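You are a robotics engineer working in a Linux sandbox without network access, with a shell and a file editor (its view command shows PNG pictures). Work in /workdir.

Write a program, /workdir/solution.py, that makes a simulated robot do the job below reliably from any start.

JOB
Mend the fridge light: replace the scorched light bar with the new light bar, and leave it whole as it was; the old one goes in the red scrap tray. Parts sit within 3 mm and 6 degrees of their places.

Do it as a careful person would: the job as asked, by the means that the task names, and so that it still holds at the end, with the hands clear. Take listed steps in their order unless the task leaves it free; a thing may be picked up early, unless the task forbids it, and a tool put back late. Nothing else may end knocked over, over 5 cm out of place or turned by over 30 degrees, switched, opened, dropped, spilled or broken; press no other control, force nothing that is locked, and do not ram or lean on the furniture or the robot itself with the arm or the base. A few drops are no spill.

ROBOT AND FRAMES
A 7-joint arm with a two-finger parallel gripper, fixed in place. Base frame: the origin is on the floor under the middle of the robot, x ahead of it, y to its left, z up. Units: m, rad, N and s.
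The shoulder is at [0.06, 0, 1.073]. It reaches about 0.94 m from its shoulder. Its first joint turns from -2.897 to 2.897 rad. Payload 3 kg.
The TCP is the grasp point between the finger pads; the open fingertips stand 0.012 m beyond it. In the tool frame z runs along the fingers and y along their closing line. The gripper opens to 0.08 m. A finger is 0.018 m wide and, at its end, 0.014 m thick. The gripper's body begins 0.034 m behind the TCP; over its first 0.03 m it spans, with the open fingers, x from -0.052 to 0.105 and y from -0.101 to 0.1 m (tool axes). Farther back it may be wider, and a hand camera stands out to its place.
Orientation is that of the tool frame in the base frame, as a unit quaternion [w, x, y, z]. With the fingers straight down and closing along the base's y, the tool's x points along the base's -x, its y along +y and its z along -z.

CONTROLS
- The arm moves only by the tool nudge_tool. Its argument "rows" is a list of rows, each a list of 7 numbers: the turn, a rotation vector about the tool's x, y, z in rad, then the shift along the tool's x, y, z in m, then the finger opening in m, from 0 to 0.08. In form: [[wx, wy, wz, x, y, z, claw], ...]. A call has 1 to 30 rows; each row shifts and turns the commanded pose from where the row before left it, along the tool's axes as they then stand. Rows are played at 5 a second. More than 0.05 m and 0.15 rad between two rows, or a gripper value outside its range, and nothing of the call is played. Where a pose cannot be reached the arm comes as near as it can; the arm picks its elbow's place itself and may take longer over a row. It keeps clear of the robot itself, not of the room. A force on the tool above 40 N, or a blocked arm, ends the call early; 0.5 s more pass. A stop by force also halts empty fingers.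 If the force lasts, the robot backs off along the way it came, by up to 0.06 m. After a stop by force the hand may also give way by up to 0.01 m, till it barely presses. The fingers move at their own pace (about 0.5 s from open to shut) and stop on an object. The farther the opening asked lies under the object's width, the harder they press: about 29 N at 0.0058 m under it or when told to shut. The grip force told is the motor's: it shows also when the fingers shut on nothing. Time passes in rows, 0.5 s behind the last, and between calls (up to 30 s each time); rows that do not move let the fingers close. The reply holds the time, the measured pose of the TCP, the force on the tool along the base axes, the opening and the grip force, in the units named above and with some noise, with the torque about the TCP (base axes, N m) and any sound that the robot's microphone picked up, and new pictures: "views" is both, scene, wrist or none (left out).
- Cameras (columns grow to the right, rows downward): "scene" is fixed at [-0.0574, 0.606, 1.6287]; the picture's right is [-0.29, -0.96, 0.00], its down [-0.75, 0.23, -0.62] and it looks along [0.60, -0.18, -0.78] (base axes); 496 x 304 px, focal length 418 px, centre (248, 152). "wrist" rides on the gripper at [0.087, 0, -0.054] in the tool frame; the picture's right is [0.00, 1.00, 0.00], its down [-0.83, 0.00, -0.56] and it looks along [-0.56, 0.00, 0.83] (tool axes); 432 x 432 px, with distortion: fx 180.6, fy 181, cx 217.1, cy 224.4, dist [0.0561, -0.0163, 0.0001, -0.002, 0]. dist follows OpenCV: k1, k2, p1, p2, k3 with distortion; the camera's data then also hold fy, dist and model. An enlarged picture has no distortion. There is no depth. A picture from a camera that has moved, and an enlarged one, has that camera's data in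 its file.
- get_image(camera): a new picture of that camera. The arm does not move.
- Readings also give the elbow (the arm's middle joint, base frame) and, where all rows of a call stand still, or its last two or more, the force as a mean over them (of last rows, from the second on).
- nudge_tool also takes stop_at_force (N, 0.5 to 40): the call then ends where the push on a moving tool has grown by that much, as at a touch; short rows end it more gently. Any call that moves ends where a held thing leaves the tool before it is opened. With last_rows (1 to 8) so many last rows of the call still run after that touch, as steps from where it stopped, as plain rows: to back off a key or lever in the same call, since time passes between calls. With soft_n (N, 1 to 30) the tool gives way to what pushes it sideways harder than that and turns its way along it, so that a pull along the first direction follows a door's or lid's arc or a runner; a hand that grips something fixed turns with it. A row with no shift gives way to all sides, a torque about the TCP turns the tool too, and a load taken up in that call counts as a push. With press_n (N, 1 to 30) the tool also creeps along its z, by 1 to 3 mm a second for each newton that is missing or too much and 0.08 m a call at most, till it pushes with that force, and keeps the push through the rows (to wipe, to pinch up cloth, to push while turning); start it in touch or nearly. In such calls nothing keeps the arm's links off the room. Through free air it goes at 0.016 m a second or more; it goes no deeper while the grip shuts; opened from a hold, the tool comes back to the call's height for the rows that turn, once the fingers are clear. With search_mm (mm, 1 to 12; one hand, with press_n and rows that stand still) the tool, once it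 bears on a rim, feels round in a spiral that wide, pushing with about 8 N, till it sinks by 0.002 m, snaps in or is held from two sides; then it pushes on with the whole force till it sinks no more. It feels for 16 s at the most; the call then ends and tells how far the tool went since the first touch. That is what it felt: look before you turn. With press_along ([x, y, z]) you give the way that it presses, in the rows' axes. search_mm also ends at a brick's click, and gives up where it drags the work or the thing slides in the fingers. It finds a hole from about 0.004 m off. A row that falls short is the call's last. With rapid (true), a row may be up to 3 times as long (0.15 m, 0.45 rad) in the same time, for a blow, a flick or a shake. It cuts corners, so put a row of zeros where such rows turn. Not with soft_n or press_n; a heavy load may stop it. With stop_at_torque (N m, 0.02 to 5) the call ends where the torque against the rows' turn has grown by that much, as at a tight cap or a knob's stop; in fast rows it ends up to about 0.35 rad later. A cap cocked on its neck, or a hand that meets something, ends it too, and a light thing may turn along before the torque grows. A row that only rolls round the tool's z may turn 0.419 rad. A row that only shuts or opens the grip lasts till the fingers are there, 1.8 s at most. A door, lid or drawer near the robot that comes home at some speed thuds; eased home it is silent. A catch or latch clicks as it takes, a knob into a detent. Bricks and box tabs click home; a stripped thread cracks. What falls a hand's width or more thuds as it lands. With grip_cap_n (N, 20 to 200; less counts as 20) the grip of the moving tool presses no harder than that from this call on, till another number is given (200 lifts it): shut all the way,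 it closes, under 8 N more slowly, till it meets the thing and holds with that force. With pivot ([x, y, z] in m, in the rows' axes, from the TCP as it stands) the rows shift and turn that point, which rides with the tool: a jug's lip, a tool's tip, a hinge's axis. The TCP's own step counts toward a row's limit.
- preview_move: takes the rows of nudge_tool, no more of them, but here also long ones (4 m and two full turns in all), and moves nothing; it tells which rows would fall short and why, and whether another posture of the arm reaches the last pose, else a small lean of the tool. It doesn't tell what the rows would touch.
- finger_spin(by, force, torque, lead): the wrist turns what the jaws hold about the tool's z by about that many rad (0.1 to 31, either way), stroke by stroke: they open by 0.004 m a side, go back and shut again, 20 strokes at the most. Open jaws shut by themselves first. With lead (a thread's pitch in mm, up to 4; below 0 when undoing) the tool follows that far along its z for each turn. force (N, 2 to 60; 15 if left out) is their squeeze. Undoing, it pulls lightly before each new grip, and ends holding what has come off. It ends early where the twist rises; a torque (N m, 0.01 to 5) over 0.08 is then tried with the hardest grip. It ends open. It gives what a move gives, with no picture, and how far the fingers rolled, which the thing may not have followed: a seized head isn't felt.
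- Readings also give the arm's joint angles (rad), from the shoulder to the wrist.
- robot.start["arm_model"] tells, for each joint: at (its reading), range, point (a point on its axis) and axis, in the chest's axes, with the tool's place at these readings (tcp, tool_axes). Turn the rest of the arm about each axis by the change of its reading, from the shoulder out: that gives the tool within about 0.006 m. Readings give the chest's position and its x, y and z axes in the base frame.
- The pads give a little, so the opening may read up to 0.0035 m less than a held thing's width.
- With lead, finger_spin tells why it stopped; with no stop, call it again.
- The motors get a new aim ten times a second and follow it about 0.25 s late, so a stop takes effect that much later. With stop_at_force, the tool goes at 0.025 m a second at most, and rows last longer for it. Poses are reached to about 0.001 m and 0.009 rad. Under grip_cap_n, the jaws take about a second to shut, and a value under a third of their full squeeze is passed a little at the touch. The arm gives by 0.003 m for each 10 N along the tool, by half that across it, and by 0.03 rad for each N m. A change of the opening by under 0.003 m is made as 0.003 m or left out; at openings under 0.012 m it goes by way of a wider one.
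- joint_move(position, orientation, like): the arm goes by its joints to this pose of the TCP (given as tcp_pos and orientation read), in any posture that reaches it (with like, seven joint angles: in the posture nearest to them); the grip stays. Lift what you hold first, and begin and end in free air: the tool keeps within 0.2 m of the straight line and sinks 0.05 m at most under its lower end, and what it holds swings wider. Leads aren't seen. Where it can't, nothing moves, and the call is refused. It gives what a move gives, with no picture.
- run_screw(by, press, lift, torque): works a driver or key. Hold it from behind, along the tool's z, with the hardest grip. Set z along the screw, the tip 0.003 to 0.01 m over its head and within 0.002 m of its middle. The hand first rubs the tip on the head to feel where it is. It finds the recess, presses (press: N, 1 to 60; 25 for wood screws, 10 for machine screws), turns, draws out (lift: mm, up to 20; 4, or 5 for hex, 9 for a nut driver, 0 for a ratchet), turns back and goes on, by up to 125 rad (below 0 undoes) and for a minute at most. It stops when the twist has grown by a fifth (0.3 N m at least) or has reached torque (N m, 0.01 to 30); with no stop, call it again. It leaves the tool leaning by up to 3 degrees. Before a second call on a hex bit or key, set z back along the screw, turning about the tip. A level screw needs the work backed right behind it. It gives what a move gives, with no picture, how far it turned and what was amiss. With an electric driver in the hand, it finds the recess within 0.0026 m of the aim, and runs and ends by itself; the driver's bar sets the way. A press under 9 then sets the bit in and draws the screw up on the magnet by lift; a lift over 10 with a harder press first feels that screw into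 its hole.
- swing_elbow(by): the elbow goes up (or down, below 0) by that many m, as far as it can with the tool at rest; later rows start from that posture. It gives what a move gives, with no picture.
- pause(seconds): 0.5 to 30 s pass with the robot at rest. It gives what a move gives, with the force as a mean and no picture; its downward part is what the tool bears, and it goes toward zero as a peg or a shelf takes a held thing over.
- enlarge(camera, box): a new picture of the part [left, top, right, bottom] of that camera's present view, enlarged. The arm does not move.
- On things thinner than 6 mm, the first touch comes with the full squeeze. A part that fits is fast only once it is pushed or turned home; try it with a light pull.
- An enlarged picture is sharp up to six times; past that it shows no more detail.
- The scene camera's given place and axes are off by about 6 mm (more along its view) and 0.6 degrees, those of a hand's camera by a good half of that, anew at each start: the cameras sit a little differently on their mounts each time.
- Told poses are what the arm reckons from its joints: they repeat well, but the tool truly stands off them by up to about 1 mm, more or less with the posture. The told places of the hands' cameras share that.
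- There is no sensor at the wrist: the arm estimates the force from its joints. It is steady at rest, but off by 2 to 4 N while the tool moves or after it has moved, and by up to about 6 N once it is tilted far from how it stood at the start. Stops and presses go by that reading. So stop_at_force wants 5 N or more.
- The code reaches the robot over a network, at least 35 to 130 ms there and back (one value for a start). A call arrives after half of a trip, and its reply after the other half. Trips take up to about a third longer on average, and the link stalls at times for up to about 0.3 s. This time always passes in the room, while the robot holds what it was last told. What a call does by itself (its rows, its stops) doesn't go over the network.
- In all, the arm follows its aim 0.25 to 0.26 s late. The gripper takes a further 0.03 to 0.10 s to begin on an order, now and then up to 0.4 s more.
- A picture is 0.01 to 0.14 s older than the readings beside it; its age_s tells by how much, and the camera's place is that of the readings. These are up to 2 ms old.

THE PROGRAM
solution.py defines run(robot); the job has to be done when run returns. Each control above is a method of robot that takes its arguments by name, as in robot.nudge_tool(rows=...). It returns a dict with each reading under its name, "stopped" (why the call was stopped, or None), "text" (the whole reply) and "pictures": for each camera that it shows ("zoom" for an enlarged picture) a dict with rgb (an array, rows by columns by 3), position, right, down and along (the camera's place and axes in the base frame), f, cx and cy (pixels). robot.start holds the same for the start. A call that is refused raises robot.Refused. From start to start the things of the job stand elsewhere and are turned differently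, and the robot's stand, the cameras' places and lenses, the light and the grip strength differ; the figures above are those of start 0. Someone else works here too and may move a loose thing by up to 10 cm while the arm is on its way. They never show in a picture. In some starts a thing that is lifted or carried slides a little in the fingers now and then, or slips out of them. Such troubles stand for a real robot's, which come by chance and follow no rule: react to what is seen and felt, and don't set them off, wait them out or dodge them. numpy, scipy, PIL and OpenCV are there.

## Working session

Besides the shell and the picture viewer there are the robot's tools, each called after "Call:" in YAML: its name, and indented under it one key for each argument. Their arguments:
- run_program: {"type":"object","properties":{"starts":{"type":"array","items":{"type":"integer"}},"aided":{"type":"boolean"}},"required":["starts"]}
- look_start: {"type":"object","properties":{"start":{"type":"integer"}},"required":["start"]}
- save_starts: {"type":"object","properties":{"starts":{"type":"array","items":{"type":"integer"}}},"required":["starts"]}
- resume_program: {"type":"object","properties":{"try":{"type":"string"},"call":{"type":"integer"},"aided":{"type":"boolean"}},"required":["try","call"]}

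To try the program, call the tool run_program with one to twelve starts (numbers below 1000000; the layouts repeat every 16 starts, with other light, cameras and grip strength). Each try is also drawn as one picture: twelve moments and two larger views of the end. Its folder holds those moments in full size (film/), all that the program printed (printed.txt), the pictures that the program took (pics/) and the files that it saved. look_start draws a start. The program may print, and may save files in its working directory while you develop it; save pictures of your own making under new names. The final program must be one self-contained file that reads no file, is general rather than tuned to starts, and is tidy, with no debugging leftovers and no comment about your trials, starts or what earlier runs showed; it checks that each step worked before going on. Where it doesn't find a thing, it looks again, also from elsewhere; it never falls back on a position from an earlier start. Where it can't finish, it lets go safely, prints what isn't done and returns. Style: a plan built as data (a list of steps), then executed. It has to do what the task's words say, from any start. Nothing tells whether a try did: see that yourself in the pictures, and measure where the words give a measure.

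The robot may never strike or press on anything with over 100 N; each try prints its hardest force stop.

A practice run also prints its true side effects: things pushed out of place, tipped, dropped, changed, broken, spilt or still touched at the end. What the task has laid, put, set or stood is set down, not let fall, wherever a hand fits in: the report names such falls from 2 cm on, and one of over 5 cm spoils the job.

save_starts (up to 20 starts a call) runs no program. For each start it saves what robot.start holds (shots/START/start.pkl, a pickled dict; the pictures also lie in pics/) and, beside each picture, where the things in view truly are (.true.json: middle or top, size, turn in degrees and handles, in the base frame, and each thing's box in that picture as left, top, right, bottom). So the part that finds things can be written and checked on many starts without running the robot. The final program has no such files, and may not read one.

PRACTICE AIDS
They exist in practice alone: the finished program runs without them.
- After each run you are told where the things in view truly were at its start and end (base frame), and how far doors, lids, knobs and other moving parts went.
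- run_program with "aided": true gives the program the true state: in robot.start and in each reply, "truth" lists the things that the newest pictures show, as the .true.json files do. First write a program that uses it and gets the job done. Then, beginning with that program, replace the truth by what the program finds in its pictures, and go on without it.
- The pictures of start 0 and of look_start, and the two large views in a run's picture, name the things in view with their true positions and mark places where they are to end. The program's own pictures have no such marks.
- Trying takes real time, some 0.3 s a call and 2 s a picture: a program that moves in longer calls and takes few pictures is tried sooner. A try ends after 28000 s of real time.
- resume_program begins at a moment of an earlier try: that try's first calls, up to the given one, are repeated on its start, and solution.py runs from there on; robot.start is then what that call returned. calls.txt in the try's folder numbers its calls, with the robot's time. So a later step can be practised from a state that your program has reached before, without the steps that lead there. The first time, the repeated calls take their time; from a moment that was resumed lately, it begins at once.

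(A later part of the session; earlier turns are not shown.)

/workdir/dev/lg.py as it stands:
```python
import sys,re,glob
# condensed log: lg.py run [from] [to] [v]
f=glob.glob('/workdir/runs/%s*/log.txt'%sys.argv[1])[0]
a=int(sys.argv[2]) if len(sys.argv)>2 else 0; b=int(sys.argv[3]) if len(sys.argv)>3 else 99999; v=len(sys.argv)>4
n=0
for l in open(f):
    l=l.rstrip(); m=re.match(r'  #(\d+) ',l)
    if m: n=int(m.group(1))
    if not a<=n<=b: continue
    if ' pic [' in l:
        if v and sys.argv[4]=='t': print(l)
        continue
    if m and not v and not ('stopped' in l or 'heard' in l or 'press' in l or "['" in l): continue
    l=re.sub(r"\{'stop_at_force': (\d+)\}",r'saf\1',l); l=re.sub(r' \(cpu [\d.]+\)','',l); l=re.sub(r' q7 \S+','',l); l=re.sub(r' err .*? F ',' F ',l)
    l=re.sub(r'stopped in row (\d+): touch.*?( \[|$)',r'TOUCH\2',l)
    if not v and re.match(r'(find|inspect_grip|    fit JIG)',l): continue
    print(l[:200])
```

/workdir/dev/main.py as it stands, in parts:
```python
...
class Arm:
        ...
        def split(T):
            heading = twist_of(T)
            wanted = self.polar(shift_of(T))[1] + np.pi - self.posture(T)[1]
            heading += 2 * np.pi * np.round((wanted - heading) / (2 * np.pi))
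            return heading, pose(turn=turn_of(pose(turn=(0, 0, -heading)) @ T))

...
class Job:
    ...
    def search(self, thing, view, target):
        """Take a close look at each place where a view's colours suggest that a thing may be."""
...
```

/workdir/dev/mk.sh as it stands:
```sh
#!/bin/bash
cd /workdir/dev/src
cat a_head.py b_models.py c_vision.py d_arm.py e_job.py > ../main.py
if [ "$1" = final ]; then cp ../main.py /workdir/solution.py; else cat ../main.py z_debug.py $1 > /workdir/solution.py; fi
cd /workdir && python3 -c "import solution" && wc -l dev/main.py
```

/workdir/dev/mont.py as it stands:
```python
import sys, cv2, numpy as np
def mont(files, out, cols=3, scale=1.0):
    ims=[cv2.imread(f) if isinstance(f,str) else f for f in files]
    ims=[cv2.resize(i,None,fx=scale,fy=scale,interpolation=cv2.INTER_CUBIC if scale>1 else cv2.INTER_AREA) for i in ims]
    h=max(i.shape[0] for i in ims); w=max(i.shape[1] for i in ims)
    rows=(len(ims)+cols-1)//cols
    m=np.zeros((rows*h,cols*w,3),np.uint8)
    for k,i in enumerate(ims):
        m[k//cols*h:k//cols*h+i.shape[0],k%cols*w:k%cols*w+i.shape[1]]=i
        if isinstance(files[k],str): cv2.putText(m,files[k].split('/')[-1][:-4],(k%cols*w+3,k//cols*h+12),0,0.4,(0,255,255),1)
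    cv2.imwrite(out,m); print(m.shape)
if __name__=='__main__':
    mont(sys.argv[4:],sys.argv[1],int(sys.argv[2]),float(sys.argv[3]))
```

View /workdir/runs/071_start20102/film.png

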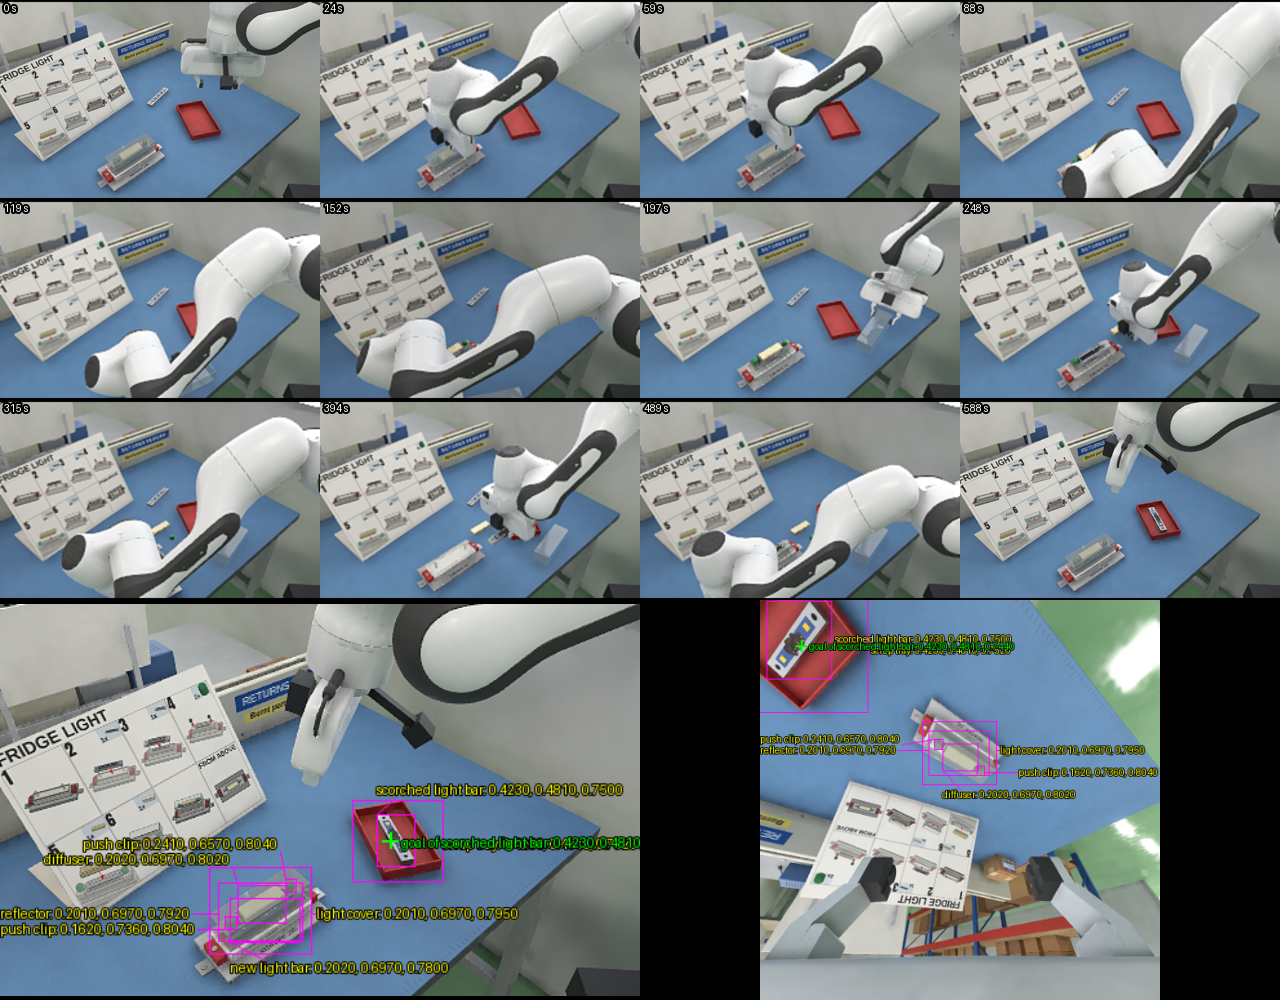

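```bash
cd /workdir && head -c 1500 runs/071_start20102/calls.txt; echo; for d in runs/071_start*; do echo $d $(grep -ciE "held thing|left the tool" $d/calls.txt) $(grep -ci "thud" $d/calls.txt); done; grep -iE "held thing|thud|force on" runs/071_start*/calls.txt | cut -c1-260
```

```text
1 3.5 s nudge_tool
2 3.5 s enlarge
3 7.4 s enlarge
4 8.1 s enlarge
5 12.7 s nudge_tool
6 12.8 s enlarge
7 18.7 s nudge_tool
8 18.8 s enlarge
9 22.2 s nudge_tool
10 22.3 s enlarge
11 24.1 s nudge_tool
12 25.9 s nudge_tool
13 27.2 s nudge_tool
14 33.2 s nudge_tool
15 33.3 s enlarge
16 37.9 s nudge_tool
17 37.9 s enlarge
18 42.6 s nudge_tool
19 42.7 s enlarge
20 47.3 s nudge_tool
21 47.4 s enlarge
22 51.4 s enlarge
23 54.6 s enlarge
24 59.5 s nudge_tool
25 59.6 s enlarge
26 60.9 s nudge_tool
27 62.7 s nudge_tool
28 64.5 s nudge_tool
29 66.2 s nudge_tool
30 67.4 s nudge_tool
31 69.5 s nudge_tool
32 71.2 s nudge_tool
33 72.6 s nudge_tool
34 77.3 s nudge_tool
35 77.3 s enlarge
36 81.4 s enlarge
37 87.8 s nudge_tool
38 87.9 s enlarge
39 89.2 s nudge_tool
40 92.1 s nudge_tool
41 93.9 s nudge_tool
42 95.2 s nudge_tool
43 96.9 s nudge_tool
44 98.3 s nudge_tool
45 104.0 s nudge_tool
46 104.1 s enlarge
47 107.5 s enlarge
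48 113.3 s nudge_tool
49 113.4 s enlarge
50 114.7 s nudge_tool
51 117.5 s nudge_tool
52 119.2 s nudge_tool
53 120.6 s nudge_tool
54 122.6 s nudge_tool
55 124.0 s nudge_tool
56 129.1 s nudge_tool
57 129.1 s enlarge
58 132.7 s enlarge
59 134.3 s enlarge
60 135.6 s enlarge
61 136.7 s enlarge
62 139.2 s nudge_tool
63 139.2 s enlarge
64 142.8 s enlarge
65 143.2 s enlarge
66 143.6 s enlarge
67 144.4 s enlarge
68 148.8 s nudge_tool
69 148.8 s enlarge
70 152.2 s nudge_tool
71 155.3 s nudge_tool
72 157.1 s nudge_tool
73 158.5 s nudge_tool
74 165.6 s nudge_tool
75 168.2 s nudge_to
runs/071_start20000 0 0
runs/071_start20017 0 0
runs/071_start20034 0 0
runs/071_start20051 0 0
runs/071_start20068 0 0
runs/071_start20085 0 0
runs/071_start20102 0 0
runs/071_start20119 0 0
runs/071_start20136 0 0
runs/071_start20153 0 0
runs/071_start20170 0 0
runs/071_start20187 0 0
```

```bash
cd /workdir && ls runs/071_start20102/pics/*.png | sed -n '13,36p' | xargs python3 dev/mont.py pics/m1.png 8 0.28; python3 -c "
from PIL import Image
im=Image.open('/workdir/pics/m1.png'); print(im.size); im.thumbnail((1500,1500)); im.save('/workdir/pics/m1.png')"
```

```text
(363, 968, 3)
(968, 363)
```

View /workdir/pics/m1.png

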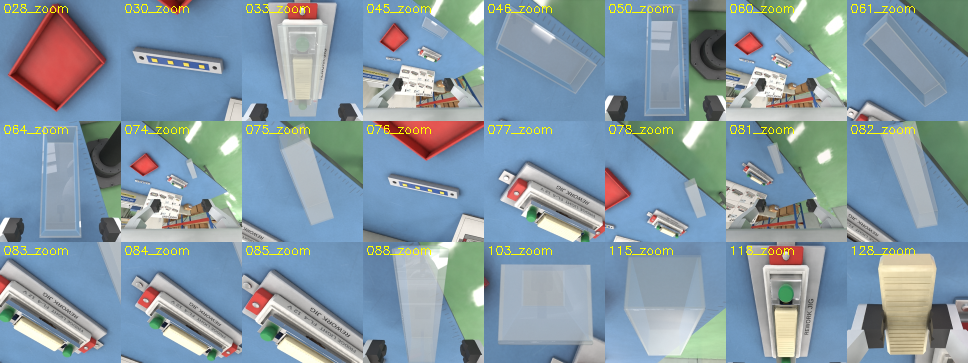

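```bash
cd /workdir && cp solution.py dev/final_v9.py && dev/mk.sh
```

```text
1647 dev/main.py
```

Call:
run_program:
  starts: [31004,31021,31038,31055,31072,31089,31106,31123,31140,31157,31174,31191]

```text
start 31004: the program ran to its end; ended at 359 s after 219 calls; force stops 0; side effects: none; picture: runs/072_start31004/film.png
truly, at the start (base frame, m): new light bar middle [0.441, 0.698, 0.746], turned -21.0 degrees; reflector middle [0.237, 0.732, 0.792], turned -45.0 degrees; diffuser middle [0.237, 0.732, 0.802], turned -45.0 degrees; push clip middle [0.197, 0.771, 0.804], turned -45.0 degrees; push clip middle [0.276, 0.692, 0.804], turned -45.0 degrees; light cover middle [0.237, 0.732, 0.795], turned -45.0 degrees; scorched light bar middle [0.237, 0.732, 0.78], turned -45.0 degrees; red scrap tray top [0.546, 0.554, 0.744], turned -123.0 degrees; scrap tray middle [0.546, 0.554, 0.752], turned -123.0 degrees
truly, at the end (base frame, m): new light bar middle [0.237, 0.732, 0.78], turned -45.0 degrees; reflector middle [0.237, 0.732, 0.792], turned -45.0 degrees; diffuser middle [0.237, 0.732, 0.802], turned -45.0 degrees; push clip middle [0.197, 0.771, 0.804], turned -46.0 degrees; push clip middle [0.276, 0.692, 0.804], turned -46.0 degrees; light cover middle [0.237, 0.732, 0.795], turned -45.0 degrees; scorched light bar middle [0.547, 0.554, 0.75], turned -123.0 degrees; red scrap tray top [0.546, 0.554, 0.744], turned -123.0 degrees
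The light is mended and the scorched bar is in the scrap tray.
calls 219 pics 50

start 31021: the program ran to its end; ended at 396 s after 235 calls; force stops 0; side effects: none; picture: runs/072_start31021/film.png
truly, at the start (base frame, m): new light bar middle [0.508, 0.642, 0.746], turned -168.0 degrees; reflector middle [0.201, 0.697, 0.792], turned -45.0 degrees; diffuser middle [0.201, 0.697, 0.802], turned -45.0 degrees; push clip middle [0.162, 0.736, 0.804], turned -45.0 degrees; push clip middle [0.241, 0.657, 0.804], turned -45.0 degrees; light cover middle [0.201, 0.697, 0.795], turned -45.0 degrees; scorched light bar middle [0.201, 0.697, 0.78], turned -45.0 degrees; red scrap tray top [0.338, 0.412, 0.744], turned -11.0 degrees; scrap tray middle [0.338, 0.412, 0.752], turned -11.0 degrees
truly, at the end (base frame, m): new light bar middle [0.201, 0.697, 0.78], turned 135.0 degrees; reflector middle [0.202, 0.697, 0.792], turned -45.0 degrees; diffuser middle [0.201, 0.697, 0.802], turned -45.0 degrees; push clip middle [0.162, 0.736, 0.804], turned -46.0 degrees; push clip middle [0.241, 0.657, 0.804], turned -45.0 degrees; light cover middle [0.201, 0.697, 0.795], turned -45.0 degrees; scorched light bar middle [0.339, 0.412, 0.75], turned -12.0 degrees; red scrap tray top [0.338, 0.412, 0.744], turned -11.0 degrees; scrap tray middle [0.338, 0.412, 0.752], turned -11.0 degrees
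The light is mended and the scorched bar is in the scrap tray.
calls 235 pics 57 ['the arm was stopped on its way', 'the cover is not in the hand']

start 31038: the program ran to its end; ended at 370 s after 224 calls; force stops 0; side effects: none; picture: runs/072_start31038/film.png
truly, at the start (base frame, m): new light bar middle [0.497, 0.573, 0.746], turned -5.0 degrees; reflector middle [0.308, 0.661, 0.792], turned -45.0 degrees; diffuser middle [0.308, 0.661, 0.802], turned -45.0 degrees; push clip middle [0.268, 0.701, 0.804], turned -45.0 degrees; push clip middle [0.347, 0.622, 0.804], turned -45.0 degrees; light cover middle [0.308, 0.661, 0.795], turned -45.0 degrees; scorched light bar middle [0.308, 0.661, 0.78], turned -45.0 degrees; red scrap tray top [0.424, 0.384, 0.744], turned -84.0 degrees
truly, at the end (base frame, m): new light bar middle [0.308, 0.662, 0.78], turned -45.0 degrees; reflector middle [0.308, 0.662, 0.792], turned -45.0 degrees; diffuser middle [0.308, 0.662, 0.802], turned -45.0 degrees; push clip middle [0.268, 0.701, 0.804], turned -46.0 degrees; push clip middle [0.347, 0.622, 0.804], turned -45.0 degrees; light cover middle [0.308, 0.661, 0.795], turned -45.0 degrees; scorched light bar middle [0.425, 0.385, 0.75], turned -84.0 degrees; red scrap tray top [0.424, 0.384, 0.744], turned -84.0 degrees; scrap tray middle [0.424, 0.384, 0.752], turned -84.0 degrees
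The light is mended and the scorched bar is in the scrap tray.
calls 224 pics 53

start 31055: the program ran to its end; ended at 374 s after 228 calls; force stops 0; side effects: none; picture: runs/072_start31055/film.png
truly, at the start (base frame, m): new light bar middle [0.592, 0.335, 0.746], turned 106.0 degrees; reflector middle [0.485, 0.4, 0.792], turned -90.0 degrees; diffuser middle [0.485, 0.4, 0.802], turned -90.0 degrees; push clip middle [0.485, 0.456, 0.804], turned -90.0 degrees; push clip middle [0.485, 0.344, 0.804], turned -90.0 degrees; light cover middle [0.485, 0.4, 0.795], turned -90.0 degrees; scorched light bar middle [0.485, 0.4, 0.78], turned -90.0 degrees; red scrap tray top [0.649, 0.105, 0.744], turned 16.0 degrees; scrap tray middle [0.649, 0.105, 0.752], turned 16.0 degrees
truly, at the end (base frame, m): new light bar middle [0.485, 0.4, 0.78], turned 90.0 degrees; reflector middle [0.485, 0.4, 0.792], turned -90.0 degrees; diffuser middle [0.485, 0.401, 0.802], turned -90.0 degrees; push clip middle [0.485, 0.456, 0.804], turned -90.0 degrees; push clip middle [0.485, 0.344, 0.804], turned -88.0 degrees; light cover middle [0.485, 0.4, 0.795], turned -90.0 degrees; scorched light bar middle [0.649, 0.105, 0.75], turned -164.0 degrees; red scrap tray top [0.649, 0.105, 0.744], turned 16.0 degrees
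The light is mended and the scorched bar is in the scrap tray.
calls 228 pics 53

start 31072: the program ran to its end; ended at 414 s after 240 calls; force stops 1, the hardest at 40 N; side effects: none; picture: runs/072_start31072/film.png
truly, at the start (base frame, m): new light bar middle [0.74, 0.565, 0.746], turned 85.0 degrees; reflector middle [0.414, 0.626, 0.792], turned -45.0 degrees; diffuser middle [0.414, 0.626, 0.802], turned -45.0 degrees; push clip middle [0.374, 0.665, 0.804], turned -45.0 degrees; push clip middle [0.453, 0.586, 0.804], turned -45.0 degrees; light cover middle [0.414, 0.626, 0.795], turned -45.0 degrees; scorched light bar middle [0.414, 0.626, 0.78], turned -45.0 degrees; red scrap tray top [0.502, 0.373, 0.744], turned -63.0 degrees
truly, at the end (base frame, m): new light bar middle [0.414, 0.626, 0.78], turned -45.0 degrees; reflector middle [0.414, 0.626, 0.792], turned -45.0 degrees; diffuser middle [0.413, 0.626, 0.802], turned -45.0 degrees; push clip middle [0.374, 0.665, 0.804], turned -44.0 degrees; push clip middle [0.453, 0.586, 0.804], turned -48.0 degrees; light cover middle [0.414, 0.626, 0.795], turned -45.0 degrees; scorched light bar middle [0.503, 0.373, 0.75], turned -63.0 degrees; red scrap tray top [0.503, 0.373, 0.744], turned -63.0 degrees; scrap tray middle [0.503, 0.373, 0.752], turned -63.0 degrees; leaflet middle [0.581, 0.82, 0.873], turned -32.0 degrees
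The light is mended and the scorched bar is in the scrap tray.
calls 240 pics 53 ['the new bar does not lie right']

start 31089: the program ran to its end; ended at 418 s after 251 calls; force stops 0; side effects: none; picture: runs/072_start31089/film.png
truly, at the start (base frame, m): new light bar middle [0.353, 0.587, 0.746], turned 34.0 degrees; reflector middle [0.272, 0.697, 0.792], turned -45.0 degrees; diffuser middle [0.272, 0.697, 0.802], turned -45.0 degrees; push clip middle [0.233, 0.736, 0.804], turned -45.0 degrees; push clip middle [0.312, 0.657, 0.804], turned -45.0 degrees; light cover middle [0.272, 0.697, 0.795], turned -45.0 degrees; scorched light bar middle [0.272, 0.697, 0.78], turned -45.0 degrees; red scrap tray top [0.603, 0.637, 0.744], turned -1.0 degrees
truly, at the end (base frame, m): new light bar middle [0.272, 0.697, 0.78], turned -45.0 degrees; reflector middle [0.273, 0.697, 0.792], turned -45.0 degrees; diffuser middle [0.273, 0.697, 0.802], turned -45.0 degrees; push clip middle [0.233, 0.736, 0.804], turned -45.0 degrees; push clip middle [0.312, 0.657, 0.804], turned -46.0 degrees; light cover middle [0.272, 0.697, 0.795], turned -45.0 degrees; scorched light bar middle [0.593, 0.638, 0.75], turned 170.0 degrees; red scrap tray top [0.603, 0.637, 0.744], turned -1.0 degrees
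The light is mended and the scorched bar is in the scrap tray.
calls 251 pics 56 ['the new bar does not lie right', 'the cover does not lie right']

start 31106: the program ran to its end; ended at 445 s after 250 calls; force stops 0; side effects: none; picture: runs/072_start31106/film.png
truly, at the start (base frame, m): new light bar middle [0.551, 0.542, 0.746], turned 44.0 degrees; reflector middle [0.343, 0.626, 0.792], turned -45.0 degrees; diffuser middle [0.343, 0.626, 0.802], turned -45.0 degrees; push clip middle [0.303, 0.665, 0.804], turned -45.0 degrees; push clip middle [0.383, 0.586, 0.804], turned -45.0 degrees; light cover middle [0.343, 0.626, 0.795], turned -45.0 degrees; scorched light bar middle [0.343, 0.626, 0.78], turned -45.0 degrees; red scrap tray top [0.473, 0.373, 0.744], turned -34.0 degrees
truly, at the end (base frame, m): new light bar middle [0.343, 0.627, 0.78], turned -45.0 degrees; reflector middle [0.344, 0.626, 0.792], turned -45.0 degrees; diffuser middle [0.343, 0.626, 0.802], turned -45.0 degrees; push clip middle [0.303, 0.665, 0.804], turned -45.0 degrees; push clip middle [0.383, 0.586, 0.804], turned -45.0 degrees; light cover middle [0.343, 0.626, 0.795], turned 135.0 degrees; scorched light bar middle [0.474, 0.374, 0.75], turned -34.0 degrees; red scrap tray top [0.473, 0.373, 0.744], turned -34.0 degrees; scrap tray middle [0.473, 0.373, 0.752], turned -34.0 degrees
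The light is mended and the scorched bar is in the scrap tray.
calls 250 pics 56 ['the arm was stopped on its way', 'the cover is not in the hand', 'the cover does not lie right', 'the cover does not lie right']

start 31123: the program ran to its end; ended at 369 s after 226 calls; force stops 0; side effects: none; picture: runs/072_start31123/film.png
truly, at the start (base frame, m): new light bar middle [0.82, 0.13, 0.746], turned -174.0 degrees; reflector middle [0.635, 0.45, 0.792], turned -90.0 degrees; diffuser middle [0.635, 0.45, 0.802], turned -90.0 degrees; push clip middle [0.635, 0.506, 0.804], turned -90.0 degrees; push clip middle [0.635, 0.394, 0.804], turned -90.0 degrees; light cover middle [0.635, 0.45, 0.795], turned -90.0 degrees; scorched light bar middle [0.635, 0.45, 0.78], turned -90.0 degrees; red scrap tray top [0.598, 0.106, 0.744], turned -70.0 degrees; scrap tray middle [0.598, 0.106, 0.752], turned -70.0 degrees
truly, at the end (base frame, m): new light bar middle [0.635, 0.45, 0.78], turned -90.0 degrees; reflector middle [0.636, 0.449, 0.792], turned -90.0 degrees; diffuser middle [0.635, 0.45, 0.802], turned -90.0 degrees; push clip middle [0.635, 0.506, 0.804], turned -91.0 degrees; push clip middle [0.635, 0.394, 0.804], turned -91.0 degrees; light cover middle [0.635, 0.45, 0.795], turned -90.0 degrees; scorched light bar middle [0.598, 0.105, 0.75], turned -70.0 degrees; red scrap tray top [0.598, 0.107, 0.744], turned -70.0 degrees; leaflet middle [0.887, 0.421, 0.873], turned -75.0 degrees
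The light is mended and the scorched bar is in the scrap tray.
calls 226 pics 57

start 31140: the program ran to its end; ended at 364 s after 229 calls; force stops 0; side effects: none; picture: runs/072_start31140/film.png
truly, at the start (base frame, m): new light bar middle [0.63, 0.587, 0.746], turned -90.0 degrees; reflector middle [0.272, 0.697, 0.792], turned -45.0 degrees; diffuser middle [0.272, 0.697, 0.802], turned -45.0 degrees; push clip middle [0.233, 0.736, 0.804], turned -45.0 degrees; push clip middle [0.312, 0.657, 0.804], turned -45.0 degrees; light cover middle [0.272, 0.697, 0.795], turned -45.0 degrees; scorched light bar middle [0.272, 0.697, 0.78], turned -45.0 degrees; red scrap tray top [0.43, 0.522, 0.744], turned 100.0 degrees; scrap tray middle [0.43, 0.522, 0.752], turned 100.0 degrees
truly, at the end (base frame, m): new light bar middle [0.272, 0.697, 0.78], turned -45.0 degrees; reflector middle [0.273, 0.697, 0.792], turned -45.0 degrees; diffuser middle [0.273, 0.697, 0.802], turned -45.0 degrees; push clip middle [0.233, 0.736, 0.804], turned -47.0 degrees; push clip middle [0.312, 0.657, 0.804], turned -44.0 degrees; light cover middle [0.272, 0.697, 0.795], turned -45.0 degrees; scorched light bar middle [0.43, 0.523, 0.75], turned -80.0 degrees; red scrap tray top [0.43, 0.522, 0.744], turned 100.0 degrees; scrap tray middle [0.43, 0.522, 0.752], turned 100.0 degrees
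The light is mended and the scorched bar is in the scrap tray.
calls 229 pics 53 ['the new bar does not lie right']

start 31157: the program ran to its end; ended at 365 s after 221 calls; force stops 0; side effects: none; picture: runs/072_start31157/film.png
truly, at the start (base frame, m): new light bar middle [0.424, 0.517, 0.746], turned -80.0 degrees; reflector middle [0.272, 0.626, 0.792], turned -45.0 degrees; diffuser middle [0.272, 0.626, 0.802], turned -45.0 degrees; push clip middle [0.233, 0.665, 0.804], turned -45.0 degrees; light cover middle [0.272, 0.626, 0.795], turned -45.0 degrees; scorched light bar middle [0.272, 0.626, 0.78], turned -45.0 degrees; red scrap tray top [0.296, 0.381, 0.744], turned -48.0 degrees; scrap tray middle [0.296, 0.381, 0.752], turned -48.0 degrees
truly, at the end (base frame, m): new light bar middle [0.272, 0.626, 0.78], turned -45.0 degrees; reflector middle [0.272, 0.627, 0.792], turned -45.0 degrees; diffuser middle [0.272, 0.627, 0.802], turned -45.0 degrees; push clip middle [0.233, 0.665, 0.804], turned -45.0 degrees; push clip middle [0.312, 0.586, 0.804], turned -46.0 degrees; light cover middle [0.272, 0.626, 0.795], turned -45.0 degrees; scorched light bar middle [0.295, 0.382, 0.75], turned -48.0 degrees; red scrap tray top [0.296, 0.381, 0.744], turned -48.0 degrees; scrap tray middle [0.296, 0.381, 0.752], turned -48.0 degrees
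The light is mended and the scorched bar is in the scrap tray.
calls 221 pics 50

start 31174: the program ran to its end; ended at 391 s after 229 calls; force stops 0; side effects: none; picture: runs/072_start31174/film.png
truly, at the start (base frame, m): new light bar middle [0.557, 0.639, 0.746], turned 151.0 degrees; reflector middle [0.201, 0.697, 0.792], turned -45.0 degrees; diffuser middle [0.201, 0.697, 0.802], turned -45.0 degrees; push clip middle [0.162, 0.736, 0.804], turned -45.0 degrees; push clip middle [0.241, 0.657, 0.804], turned -45.0 degrees; light cover middle [0.201, 0.697, 0.795], turned -45.0 degrees; scorched light bar middle [0.201, 0.697, 0.78], turned -45.0 degrees; red scrap tray top [0.423, 0.481, 0.744], turned 20.0 degrees; scrap tray middle [0.423, 0.481, 0.752], turned 20.0 degrees
truly, at the end (base frame, m): new light bar middle [0.202, 0.697, 0.78], turned 135.0 degrees; reflector middle [0.201, 0.697, 0.792], turned -45.0 degrees; diffuser middle [0.202, 0.696, 0.802], turned -45.0 degrees; push clip middle [0.162, 0.736, 0.804], turned -47.0 degrees; push clip middle [0.241, 0.657, 0.804], turned -46.0 degrees; light cover middle [0.201, 0.697, 0.795], turned -45.0 degrees; scorched light bar middle [0.423, 0.481, 0.75], turned 20.0 degrees; red scrap tray top [0.423, 0.481, 0.744], turned 20.0 degrees; scrap tray middle [0.423, 0.481, 0.752], turned 20.0 degrees
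The light is mended and the scorched bar is in the scrap tray.
calls 229 pics 53 ['the new bar is not in the hand']

start 31191: the program ran to its end; ended at 364 s after 223 calls; force stops 0; side effects: none; picture: runs/072_start31191/film.png
truly, at the start (base frame, m): new light bar middle [0.442, 0.546, 0.746], turned -31.0 degrees; reflector middle [0.131, 0.626, 0.792], turned -45.0 degrees; diffuser middle [0.131, 0.626, 0.802], turned -45.0 degrees; push clip middle [0.091, 0.665, 0.804], turned -45.0 degrees; push clip middle [0.17, 0.586, 0.804], turned -45.0 degrees; light cover middle [0.131, 0.626, 0.795], turned -45.0 degrees; scorched light bar middle [0.131, 0.626, 0.78], turned -45.0 degrees; red scrap tray top [0.276, 0.409, 0.744], turned -30.0 degrees; scrap tray middle [0.276, 0.409, 0.752], turned -30.0 degrees
truly, at the end (base frame, m): new light bar middle [0.131, 0.626, 0.78], turned -45.0 degrees; reflector middle [0.131, 0.626, 0.792], turned -45.0 degrees; diffuser middle [0.132, 0.626, 0.802], turned -45.0 degrees; push clip middle [0.091, 0.665, 0.804], turned -45.0 degrees; push clip middle [0.17, 0.586, 0.804], turned -44.0 degrees; light cover middle [0.131, 0.626, 0.795], turned -45.0 degrees; scorched light bar middle [0.276, 0.409, 0.75], turned -30.0 degrees; red scrap tray top [0.276, 0.409, 0.744], turned -30.0 degrees; scrap tray middle [0.276, 0.409, 0.752], turned -30.0 degrees
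The light is mended and the scorched bar is in the scrap tray.
calls 223 pics 50
```

```bash
cd /workdir && grep -nE "stopped in row [0-9]+: [^t]" runs/072_start31072/log.txt | cut -c1-260; n=$(grep -nE "stopped in row [0-9]+: [^t]" runs/072_start31072/log.txt | head -1 | cut -d: -f1); sed -n "$((n-12)),$((n+8))p" runs/072_start31072/log.txt | grep -v ' pic \[' | sed -E 's/ err .* F / F /' | cut -c1-230; echo; grep -hE "stopped in row [0-9]+: [^t]" runs/05[1349]_*/log.txt runs/07*/log.txt | grep -v "held thing" | sed -E 's/ err .* F / F /' | cut -c1-200 | head -40
```

```text
  #167 t277.0 n2 {'press_n': 8, 'search_mm': 3} at -55.7 -0.3 72.7 | 13 12 -5  F [1.1, 3.6, 0.8] w15.1/0 g38 q7 -0.76,0.90,0.32 stopped in row 2: it sank and bears again, or is held from two sides; th
  #149 t274.5 n2 {'press_n': 8, 'search_mm': 3} at -1.0 -0.4 51.4 | -3 -3 -2  F [-0.8, 0.3, -0.3] w23.3/0 g42 q7 -0.89,0.87,0.34 stopped in row 2: it sank and bears again, or is held from two sides; t
  #132 t255.7 n2 {'press_n': 8, 'search_mm': 3} at 0.2 0.7 50.7 | 5 -11 -2  F [-0.2, 0.1, 2.0] w23.4/0 g33 q7 -1.00,0.75,0.31 stopped in row 2: it sank and bears again, or is held from two sides; the 
  #147 t281.9 n2 {'press_n': 8, 'search_mm': 3} at 0.1 0.4 61.5 | -1 17 0  F [-1.0, -0.6, 2.1] w33.1/0 g33 q7 -1.02,0.75,0.34 stopped in row 2: it sank and bears again, or is held from two sides; the 
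  #162 t306.5 n2 {'press_n': 8, 'search_mm': 3} at -56.5 0.3 73.3 | -16 -4 -2  F [0.2, -0.1, 3.3] w15.0/0 g32 q7 -0.95,0.86,0.35 stopped in row 2: it sank and bears again, or is held from two sides; t
  #178 t333.3 n2 {'press_n': 8, 'search_mm': 3} at 54.6 -0.2 73.6 | 1 -13 -4  F [0.2, 0.5, 2.6] w15.2/0 g34 q7 -1.06,0.75,0.36 stopped in row 2: it sank and bears again, or is held from two sides; the
  #223 t496.1 n2 {'press_n': 8, 'search_mm': 3} at 1.1 0.9 72.1 | 4 6 -6  F [-0.8, 0.6, 1.1] w25.1/0 g33 q7 -0.93,0.81,0.49 stopped in row 2: it sank and bears again, or is held from two sides; the co
  #190 t323.0 n2 {'press_n': 8, 'search_mm': 3} at 55.4 0.1 73.4 | -5 -13 -2  F [-0.3, -0.9, 1.5] w15.2/0 g34 q7 -0.90,0.86,0.43 stopped in row 2: it sank and bears again, or is held from two sides; t
  #178 t285.6 n2 {'press_n': 8, 'search_mm': 3} at 55.2 -0.3 72.9 | 10 6 -0  F [-2.8, 0.4, -0.3] w15.0/0 g36 q7 -0.94,0.79,0.47 stopped in row 2: it sank and bears again, or is held from two sides; th
  #210 t356.7 n2 {'press_n': 8, 'search_mm': 3} at 0.2 -2.1 72.6 | 17 11 -5  F [-0.3, -0.5, -1.4] w25.1/0 g36 q7 -0.84,0.87,0.44 stopped in row 2: it sank and bears again, or is held from two sides; t
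  #190 t307.4 n2 {'press_n': 8, 'search_mm': 3} at 56.6 -0.6 72.3 | 13 1 4  F [0.5, -0.3, -0.2] w15.2/0 g39 q7 -0.91,0.82,0.42 stopped in row 2: it sank and bears again, or is held from two sides; the
  #132 t219.4 n2 {'press_n': 8, 'search_mm': 3} at 0.3 0.4 51.1 | 2 1 2  F [0.4, 0.2, 1.2] w23.4/0 g29 q7 -0.83,0.72,0.43 stopped in row 2: it sank and bears again, or is held from two sides; the comm
  #171 t292.2 n2 {'press_n': 8, 'search_mm': 3} at -56.8 0.0 72.6 | 6 7 1  F [1.2, 2.1, 2.4] w15.1/0 g37 q7 -0.93,1.18,0.42 stopped in row 2: it sank and bears again, or is held from two sides; the co
  #132 t229.9 n2 {'press_n': 8, 'search_mm': 3} at -13.1 0.4 52.5 | -1 -3 -17  F [1.4, -2.7, -0.7] w22.9/0 g37 q7 -0.93,1.06,0.38 stopped in row 2: it sank and bears again, or is held from two sides; 
  #178 t303.1 n2 {'press_n': 8, 'search_mm': 3} at 56.0 0.5 73.3 | 8 -10 5  F [-0.9, 0.4, -0.3] w15.1/0 g37 q7 -0.98,0.96,0.40 stopped in row 2: it sank and bears again, or is held from two sides; the
  #178 t289.1 n2 {'press_n': 8, 'search_mm': 3} at 55.1 0.1 73.1 | 6 -19 1  F [0.7, 1.4, 1.8] w15.0/0 g42 q7 -0.77,0.81,0.45 stopped in row 2: it sank and bears again, or is held from two sides; the c
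  #141 t257.0 n2 {'press_n': 8, 'search_mm': 3} at 13.3 -0.5 50.5 | 3 -0 -5  F [1.6, -0.1, 0.6] w23.1/0 g42 q7 -0.49,0.55,0.44 stopped in row 2: it sank and bears again, or is held from two sides; the
  #182 t310.3 n2 {'press_n': 8, 'search_mm': 3} at 55.3 -0.3 73.2 | 4 -9 2  F [0.3, -0.2, 2.1] w15.1/0 g30 q7 -0.64,0.63,0.50 stopped in row 2: it sank and bears again, or is held from two sides; the 
  #132 t234.0 n2 {'press_n': 8, 'search_mm': 3} at -0.8 0.1 52.2 | 0 0 -4  F [-0.8, 0.1, -0.6] w23.1/0 g38 q7 -0.79,0.73,0.49 stopped in row 2: it sank and bears again, or is held from two sides; the 
  #172 t303.1 n2 {'press_n': 8, 'search_mm': 3} at -55.4 -0.4 73.0 | 11 11 2  F [-1.0, 1.2, 0.6] w15.2/0 g30 q7 -0.76,0.90,0.32 stopped in row 2: it sank and bears again, or is held from two sides; th
  #180 t298.2 n2 {'press_n': 8, 'search_mm': 3} at 55.5 -0.2 72.6 | 3 -7 9  F [-1.2, 0.7, 1.4] w14.8/0 g38 q7 -0.70,0.61,0.41 stopped in row 2: it sank and bears again, or is held from two sides; the sed: invalid option -- '1'
Usage: sed [OPTION]... {script-only-if-no-other-script} [input-file]...

  -n, --quiet, --silent
                 suppress automatic printing of pattern space
      --debug
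                 annotate program execution
  -e script, --expression=script
                 add the script to the commands to be executed
  -f script-file, --file=script-file
                 add the contents of script-file to the commands to be executed
  --follow-symlinks
                 follow symlinks when processing in place
  -i[SUFFIX], --in-place[=SUFFIX]
                 edit files in place (makes backup if SUFFIX supplied)
  -l N, --line-length=N
                 specify the desired line-wrap length for the 'l' command
  --posix
                 disable all GNU extensions.
  -E, -r, --regexp-extended
                 use extended regular expressions in the script
                 (for portability use POSIX -E).
  -s, --separate
                 consider files as separate rather than as a single,
                 continuous long stream.
      --sandbox
                 operate in sandbox mode (disable e/r/w commands).
  -u, --unbuffered
                 load minimal amounts of data from the input files and flush
                 the output buffers more often
  -z, --null-data
                 separate lines by NUL characters
      --help     display this help and exit
      --version  output version information and exit

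If no -e, --expression, -f, or --file option is given, then the first
non-option argument is taken as the sed script to interpret.  All
remaining arguments are names of input files; if no input files are
specified, then the standard input is read.

GNU sed home page: <https://www.gnu.org/software/sed/>.
General help using GNU software: <https://www.gnu.org/gethelp/>.
```

```bash
cd /workdir && python3 - <<'EOF'
import re
for l in open('runs/072_start31072/log.txt'):
    m=re.search(r' F \[(.*?)\]',l)
    if m:
        F=[float(x) for x in m.group(1).split(',')]
        if max(map(abs,F))>9 or 'press_n' in l or ('stopped' in l and 'touch was asked' not in l): print(re.sub(r' err .*? F ',' F ',l.rstrip())[:300])
EOF
grep -n "def play\|stopped" dev/src/z_debug.py | head
```

```text
  #84 t163.2 n2  at -112.8 -137.3 15.2 | -3 -19 2  F [-0.2, -1.1, 0.2] w35.9/36 g0 q7 -1.07,0.56,-0.04 stopped in row 1: the force on the tool passed its limit at 40 N (the readings are from after the stop); the commanded pose is now the measured one
  #182 t324.4 n6 {'press_n': 27} at -56.3 0.3 71.4 | 2 -14 9  F [-5.4, -13.7, 26.1] w15.1/0 g37 q7 -1.14,0.89,0.15  ['heard: snap']
  #198 t349.2 n6 {'press_n': 27} at 54.9 0.6 71.3 | 1 -19 1  F [-8.6, -12.8, 27.5] w15.1/0 g37 q7 -1.28,0.80,0.14  ['heard: snap']
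  #233 t403.0 n6 {'press_n': 27} at -0.3 0.3 66.8 | 0 4 1  F [-7.0, -12.9, 27.0] w50.5/0 g37 q7 -1.19,0.83,0.20  ['heard: snap']
24:                known = ('t:','tcp_pos','orientation','force','wrist_torque','width','grip_force','joint','elbow','chest','pictures','truth','stopped in','stops so far','joints allow','mean force')
29:                _log('  #%d t%.1f n%d' % (_D['n'], r['t'], len(kw.get('rows', []))), opts or '', 'at', _tw(_rel(at) @ DOWN), ' err', _tw(inv(goal @ DOWN) @ at @ DOWN), ' F', r['force'], 'w%.1f/%.0f g%.0f q7 %.2f,%.2f,%.2f' % (r['width'] * 1000, kw['rows'][-1][6] * 1000 if 'rows' in kw else -1, r['grip_force'], *np.array(r['joint angles'])[[6,5,2]]), (r['stopped'] or '').replace('the force on the tool changed by as much as', 'touch')[:60 if 'changed by' in (r['stopped'] or '') else 240], [x for x in r['text'].split('\n') if not x.startswith(known)] or '')
```

```bash
cd /workdir && python3 dev/lg.py 072_start31072 78 90 v | cut -c1-170; python3 - <<'EOF'
import re,glob
for f in sorted(glob.glob('/workdir/runs/0[4-7]*/log.txt')):
    L=[l for l in open(f)]
    for i,l in enumerate(L):
        if 'passed its limit' in l:
            step=next(x for x in L[i::-1] if x.startswith('move'))
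            sub=next(x for x in L[i::-1] if re.match('[a-z]',x))
            print(f.split('/')[-2], step.split('(')[0], '|', sub.split()[0], re.sub(r' err .*? F \[.*?\]','',l.rstrip()).split('stopped')[0][:130])
EOF
```

```text
  #78 t150.5 n6  at -56.1 -0.3 86.7 | -1 2 0  F [-1.2, -0.4, 0.4] w15.1/0 g37  ['heard: pop']
  #79 t151.3 n1  at -56.5 0.2 93.4 | -1 2 2  F [-1.0, -0.8, -2.0] w15.1/0 g37
   grip 0.3 -0.0 15.3 | -0 2 0
lay
  #80 t157.8 n13  at -112.1 -137.7 68.0 | -1 2 2  F [-0.2, -1.8, 1.0] w15.1/0 g37
inspect_grip
    fit CLIP sup 1.00  at -111.8 -137.7 52.9 | -5 19 1  moved 0.5 0.0 0.2 | -0 17 0
   grip -0.4 -0.0 15.1 | 0 -15 0
  #82 t160.5 n10 saf6 at -113.5 -137.9 20.6 | -0 -20 2  F [0.2, -1.1, 1.4] w15.1/0 g37
  #83 t162.3 n7 saf6 at -113.0 -137.0 15.3 | -0 -20 2  F [0.2, -1.2, 1.4] w15.1/0 g37 TOUCH
  #84 t163.2 n2  at -112.8 -137.3 15.2 | -3 -19 2  F [-0.2, -1.1, 0.2] w35.9/36 g0 stopped in row 1: the force on the tool passed its limit at 40 N (the readings are from
  #85 t164.3 n2  at -112.8 -137.4 15.8 | -3 -19 2  F [-0.2, -1.0, 0.0] w35.9/36 g0
  #86 t165.5 n3  at -112.7 -137.3 54.9 | -3 -19 2  F [-0.7, -1.8, -0.7] w35.9/36 g0
  #87 t166.3 n1  at -112.5 -137.6 67.1 | -3 -19 2  F [1.0, -1.6, -1.5] w35.9/36 g0
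    fit CLIP sup 1.00  at -112.2 -137.8 0.4 | -0 -0 2  moved 0.3 -0.8 0.4 | -0 -0 0
move reflector bench
find reflector
  #89 t169.1 n10  at -0.0 0.3 125.3 | 3 -3 5  F [-0.2, -1.0, 1.2] w79.7/80 g0
    fit JIG sup 0.91  at 0.1 -0.1 0.0 | -0 -0 -1  moved 0.1 -0.1 0.0 | -0 -0 -1
    fit REFLECTOR sup 0.71  at 0.1 0.0 46.0 | -0 -0 -1  moved 0.3 0.0 0.0 | -0 -0 -0
pick reflector
046_start161 move new bar seat  | inspect_grip   #142 t268.1 n6 {'stop_at_force': 6} at -0.2 -0.5 52.1 | 3 -3 -3  w23.2/0 g30 q7 -0.79,0.91,0.53 
047_start176 move second clip bench  | inspect_grip   #89 t165.4 n2  at -114.9 -137.3 15.2 | -3 -14 -0  w22.3/36 g0 q7 -0.89,0.58,0.19 
047_start183 move first clip bench  | inspect_grip   #65 t115.9 n2  at 225.2 62.5 15.3 | -0 -15 -1  w31.0/36 g0 q7 -0.99,0.47,0.27 
049_start186 move reflector bench  | pick   #190 t476.6 n5  at 50.2 -0.1 68.1 | -20 676 7  w5.6/0 g37 q7 -1.38,0.67,0.87 
049_start192 move second clip bench  | inspect_grip   #84 t157.9 n2  at -114.1 -137.1 15.5 | 2 1 -1  w30.6/36 g0 q7 -0.72,0.62,0.43 
049_start192 move second clip seat  | inspect_grip   #231 t431.2 n2  at -56.4 0.7 71.4 | 0 -6 1  w30.6/36 g0 q7 -0.99,0.94,0.46 
050_start177 move second clip bench  | inspect_grip   #84 t153.9 n2  at -111.8 -137.9 14.7 | 1 -8 -1  w36.0/36 g0 q7 -0.66,0.68,0.23 
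051_start1106 move cover seat  | lay   #262 t556.7 n12  at 109.9 -41.1 112.0 | 52 73 39  w50.4/0 g33 q7 -1.15,0.61,0.57 
054_start1132 move first clip bench  | inspect_grip   #67 t124.1 n2  at 162.3 -49.7 14.6 | 1 -8 2  w21.4/36 g0 q7 -0.89,0.62,0.38 
054_start1133 move diffuser seat  | inspect_grip   #198 t328.9 n7 {'stop_at_force': 6} at 225.1 125.4 18.0 | 106 0 6  w25.2/0 g41 q7 -1.02,0.73,0.45 
072_start31072 move second clip bench  | inspect_grip   #84 t163.2 n2  at -112.8 -137.3 15.2 | -3 -19 2  w35.9/36 g0 q7 -1.07,0.56,-0.04 
```

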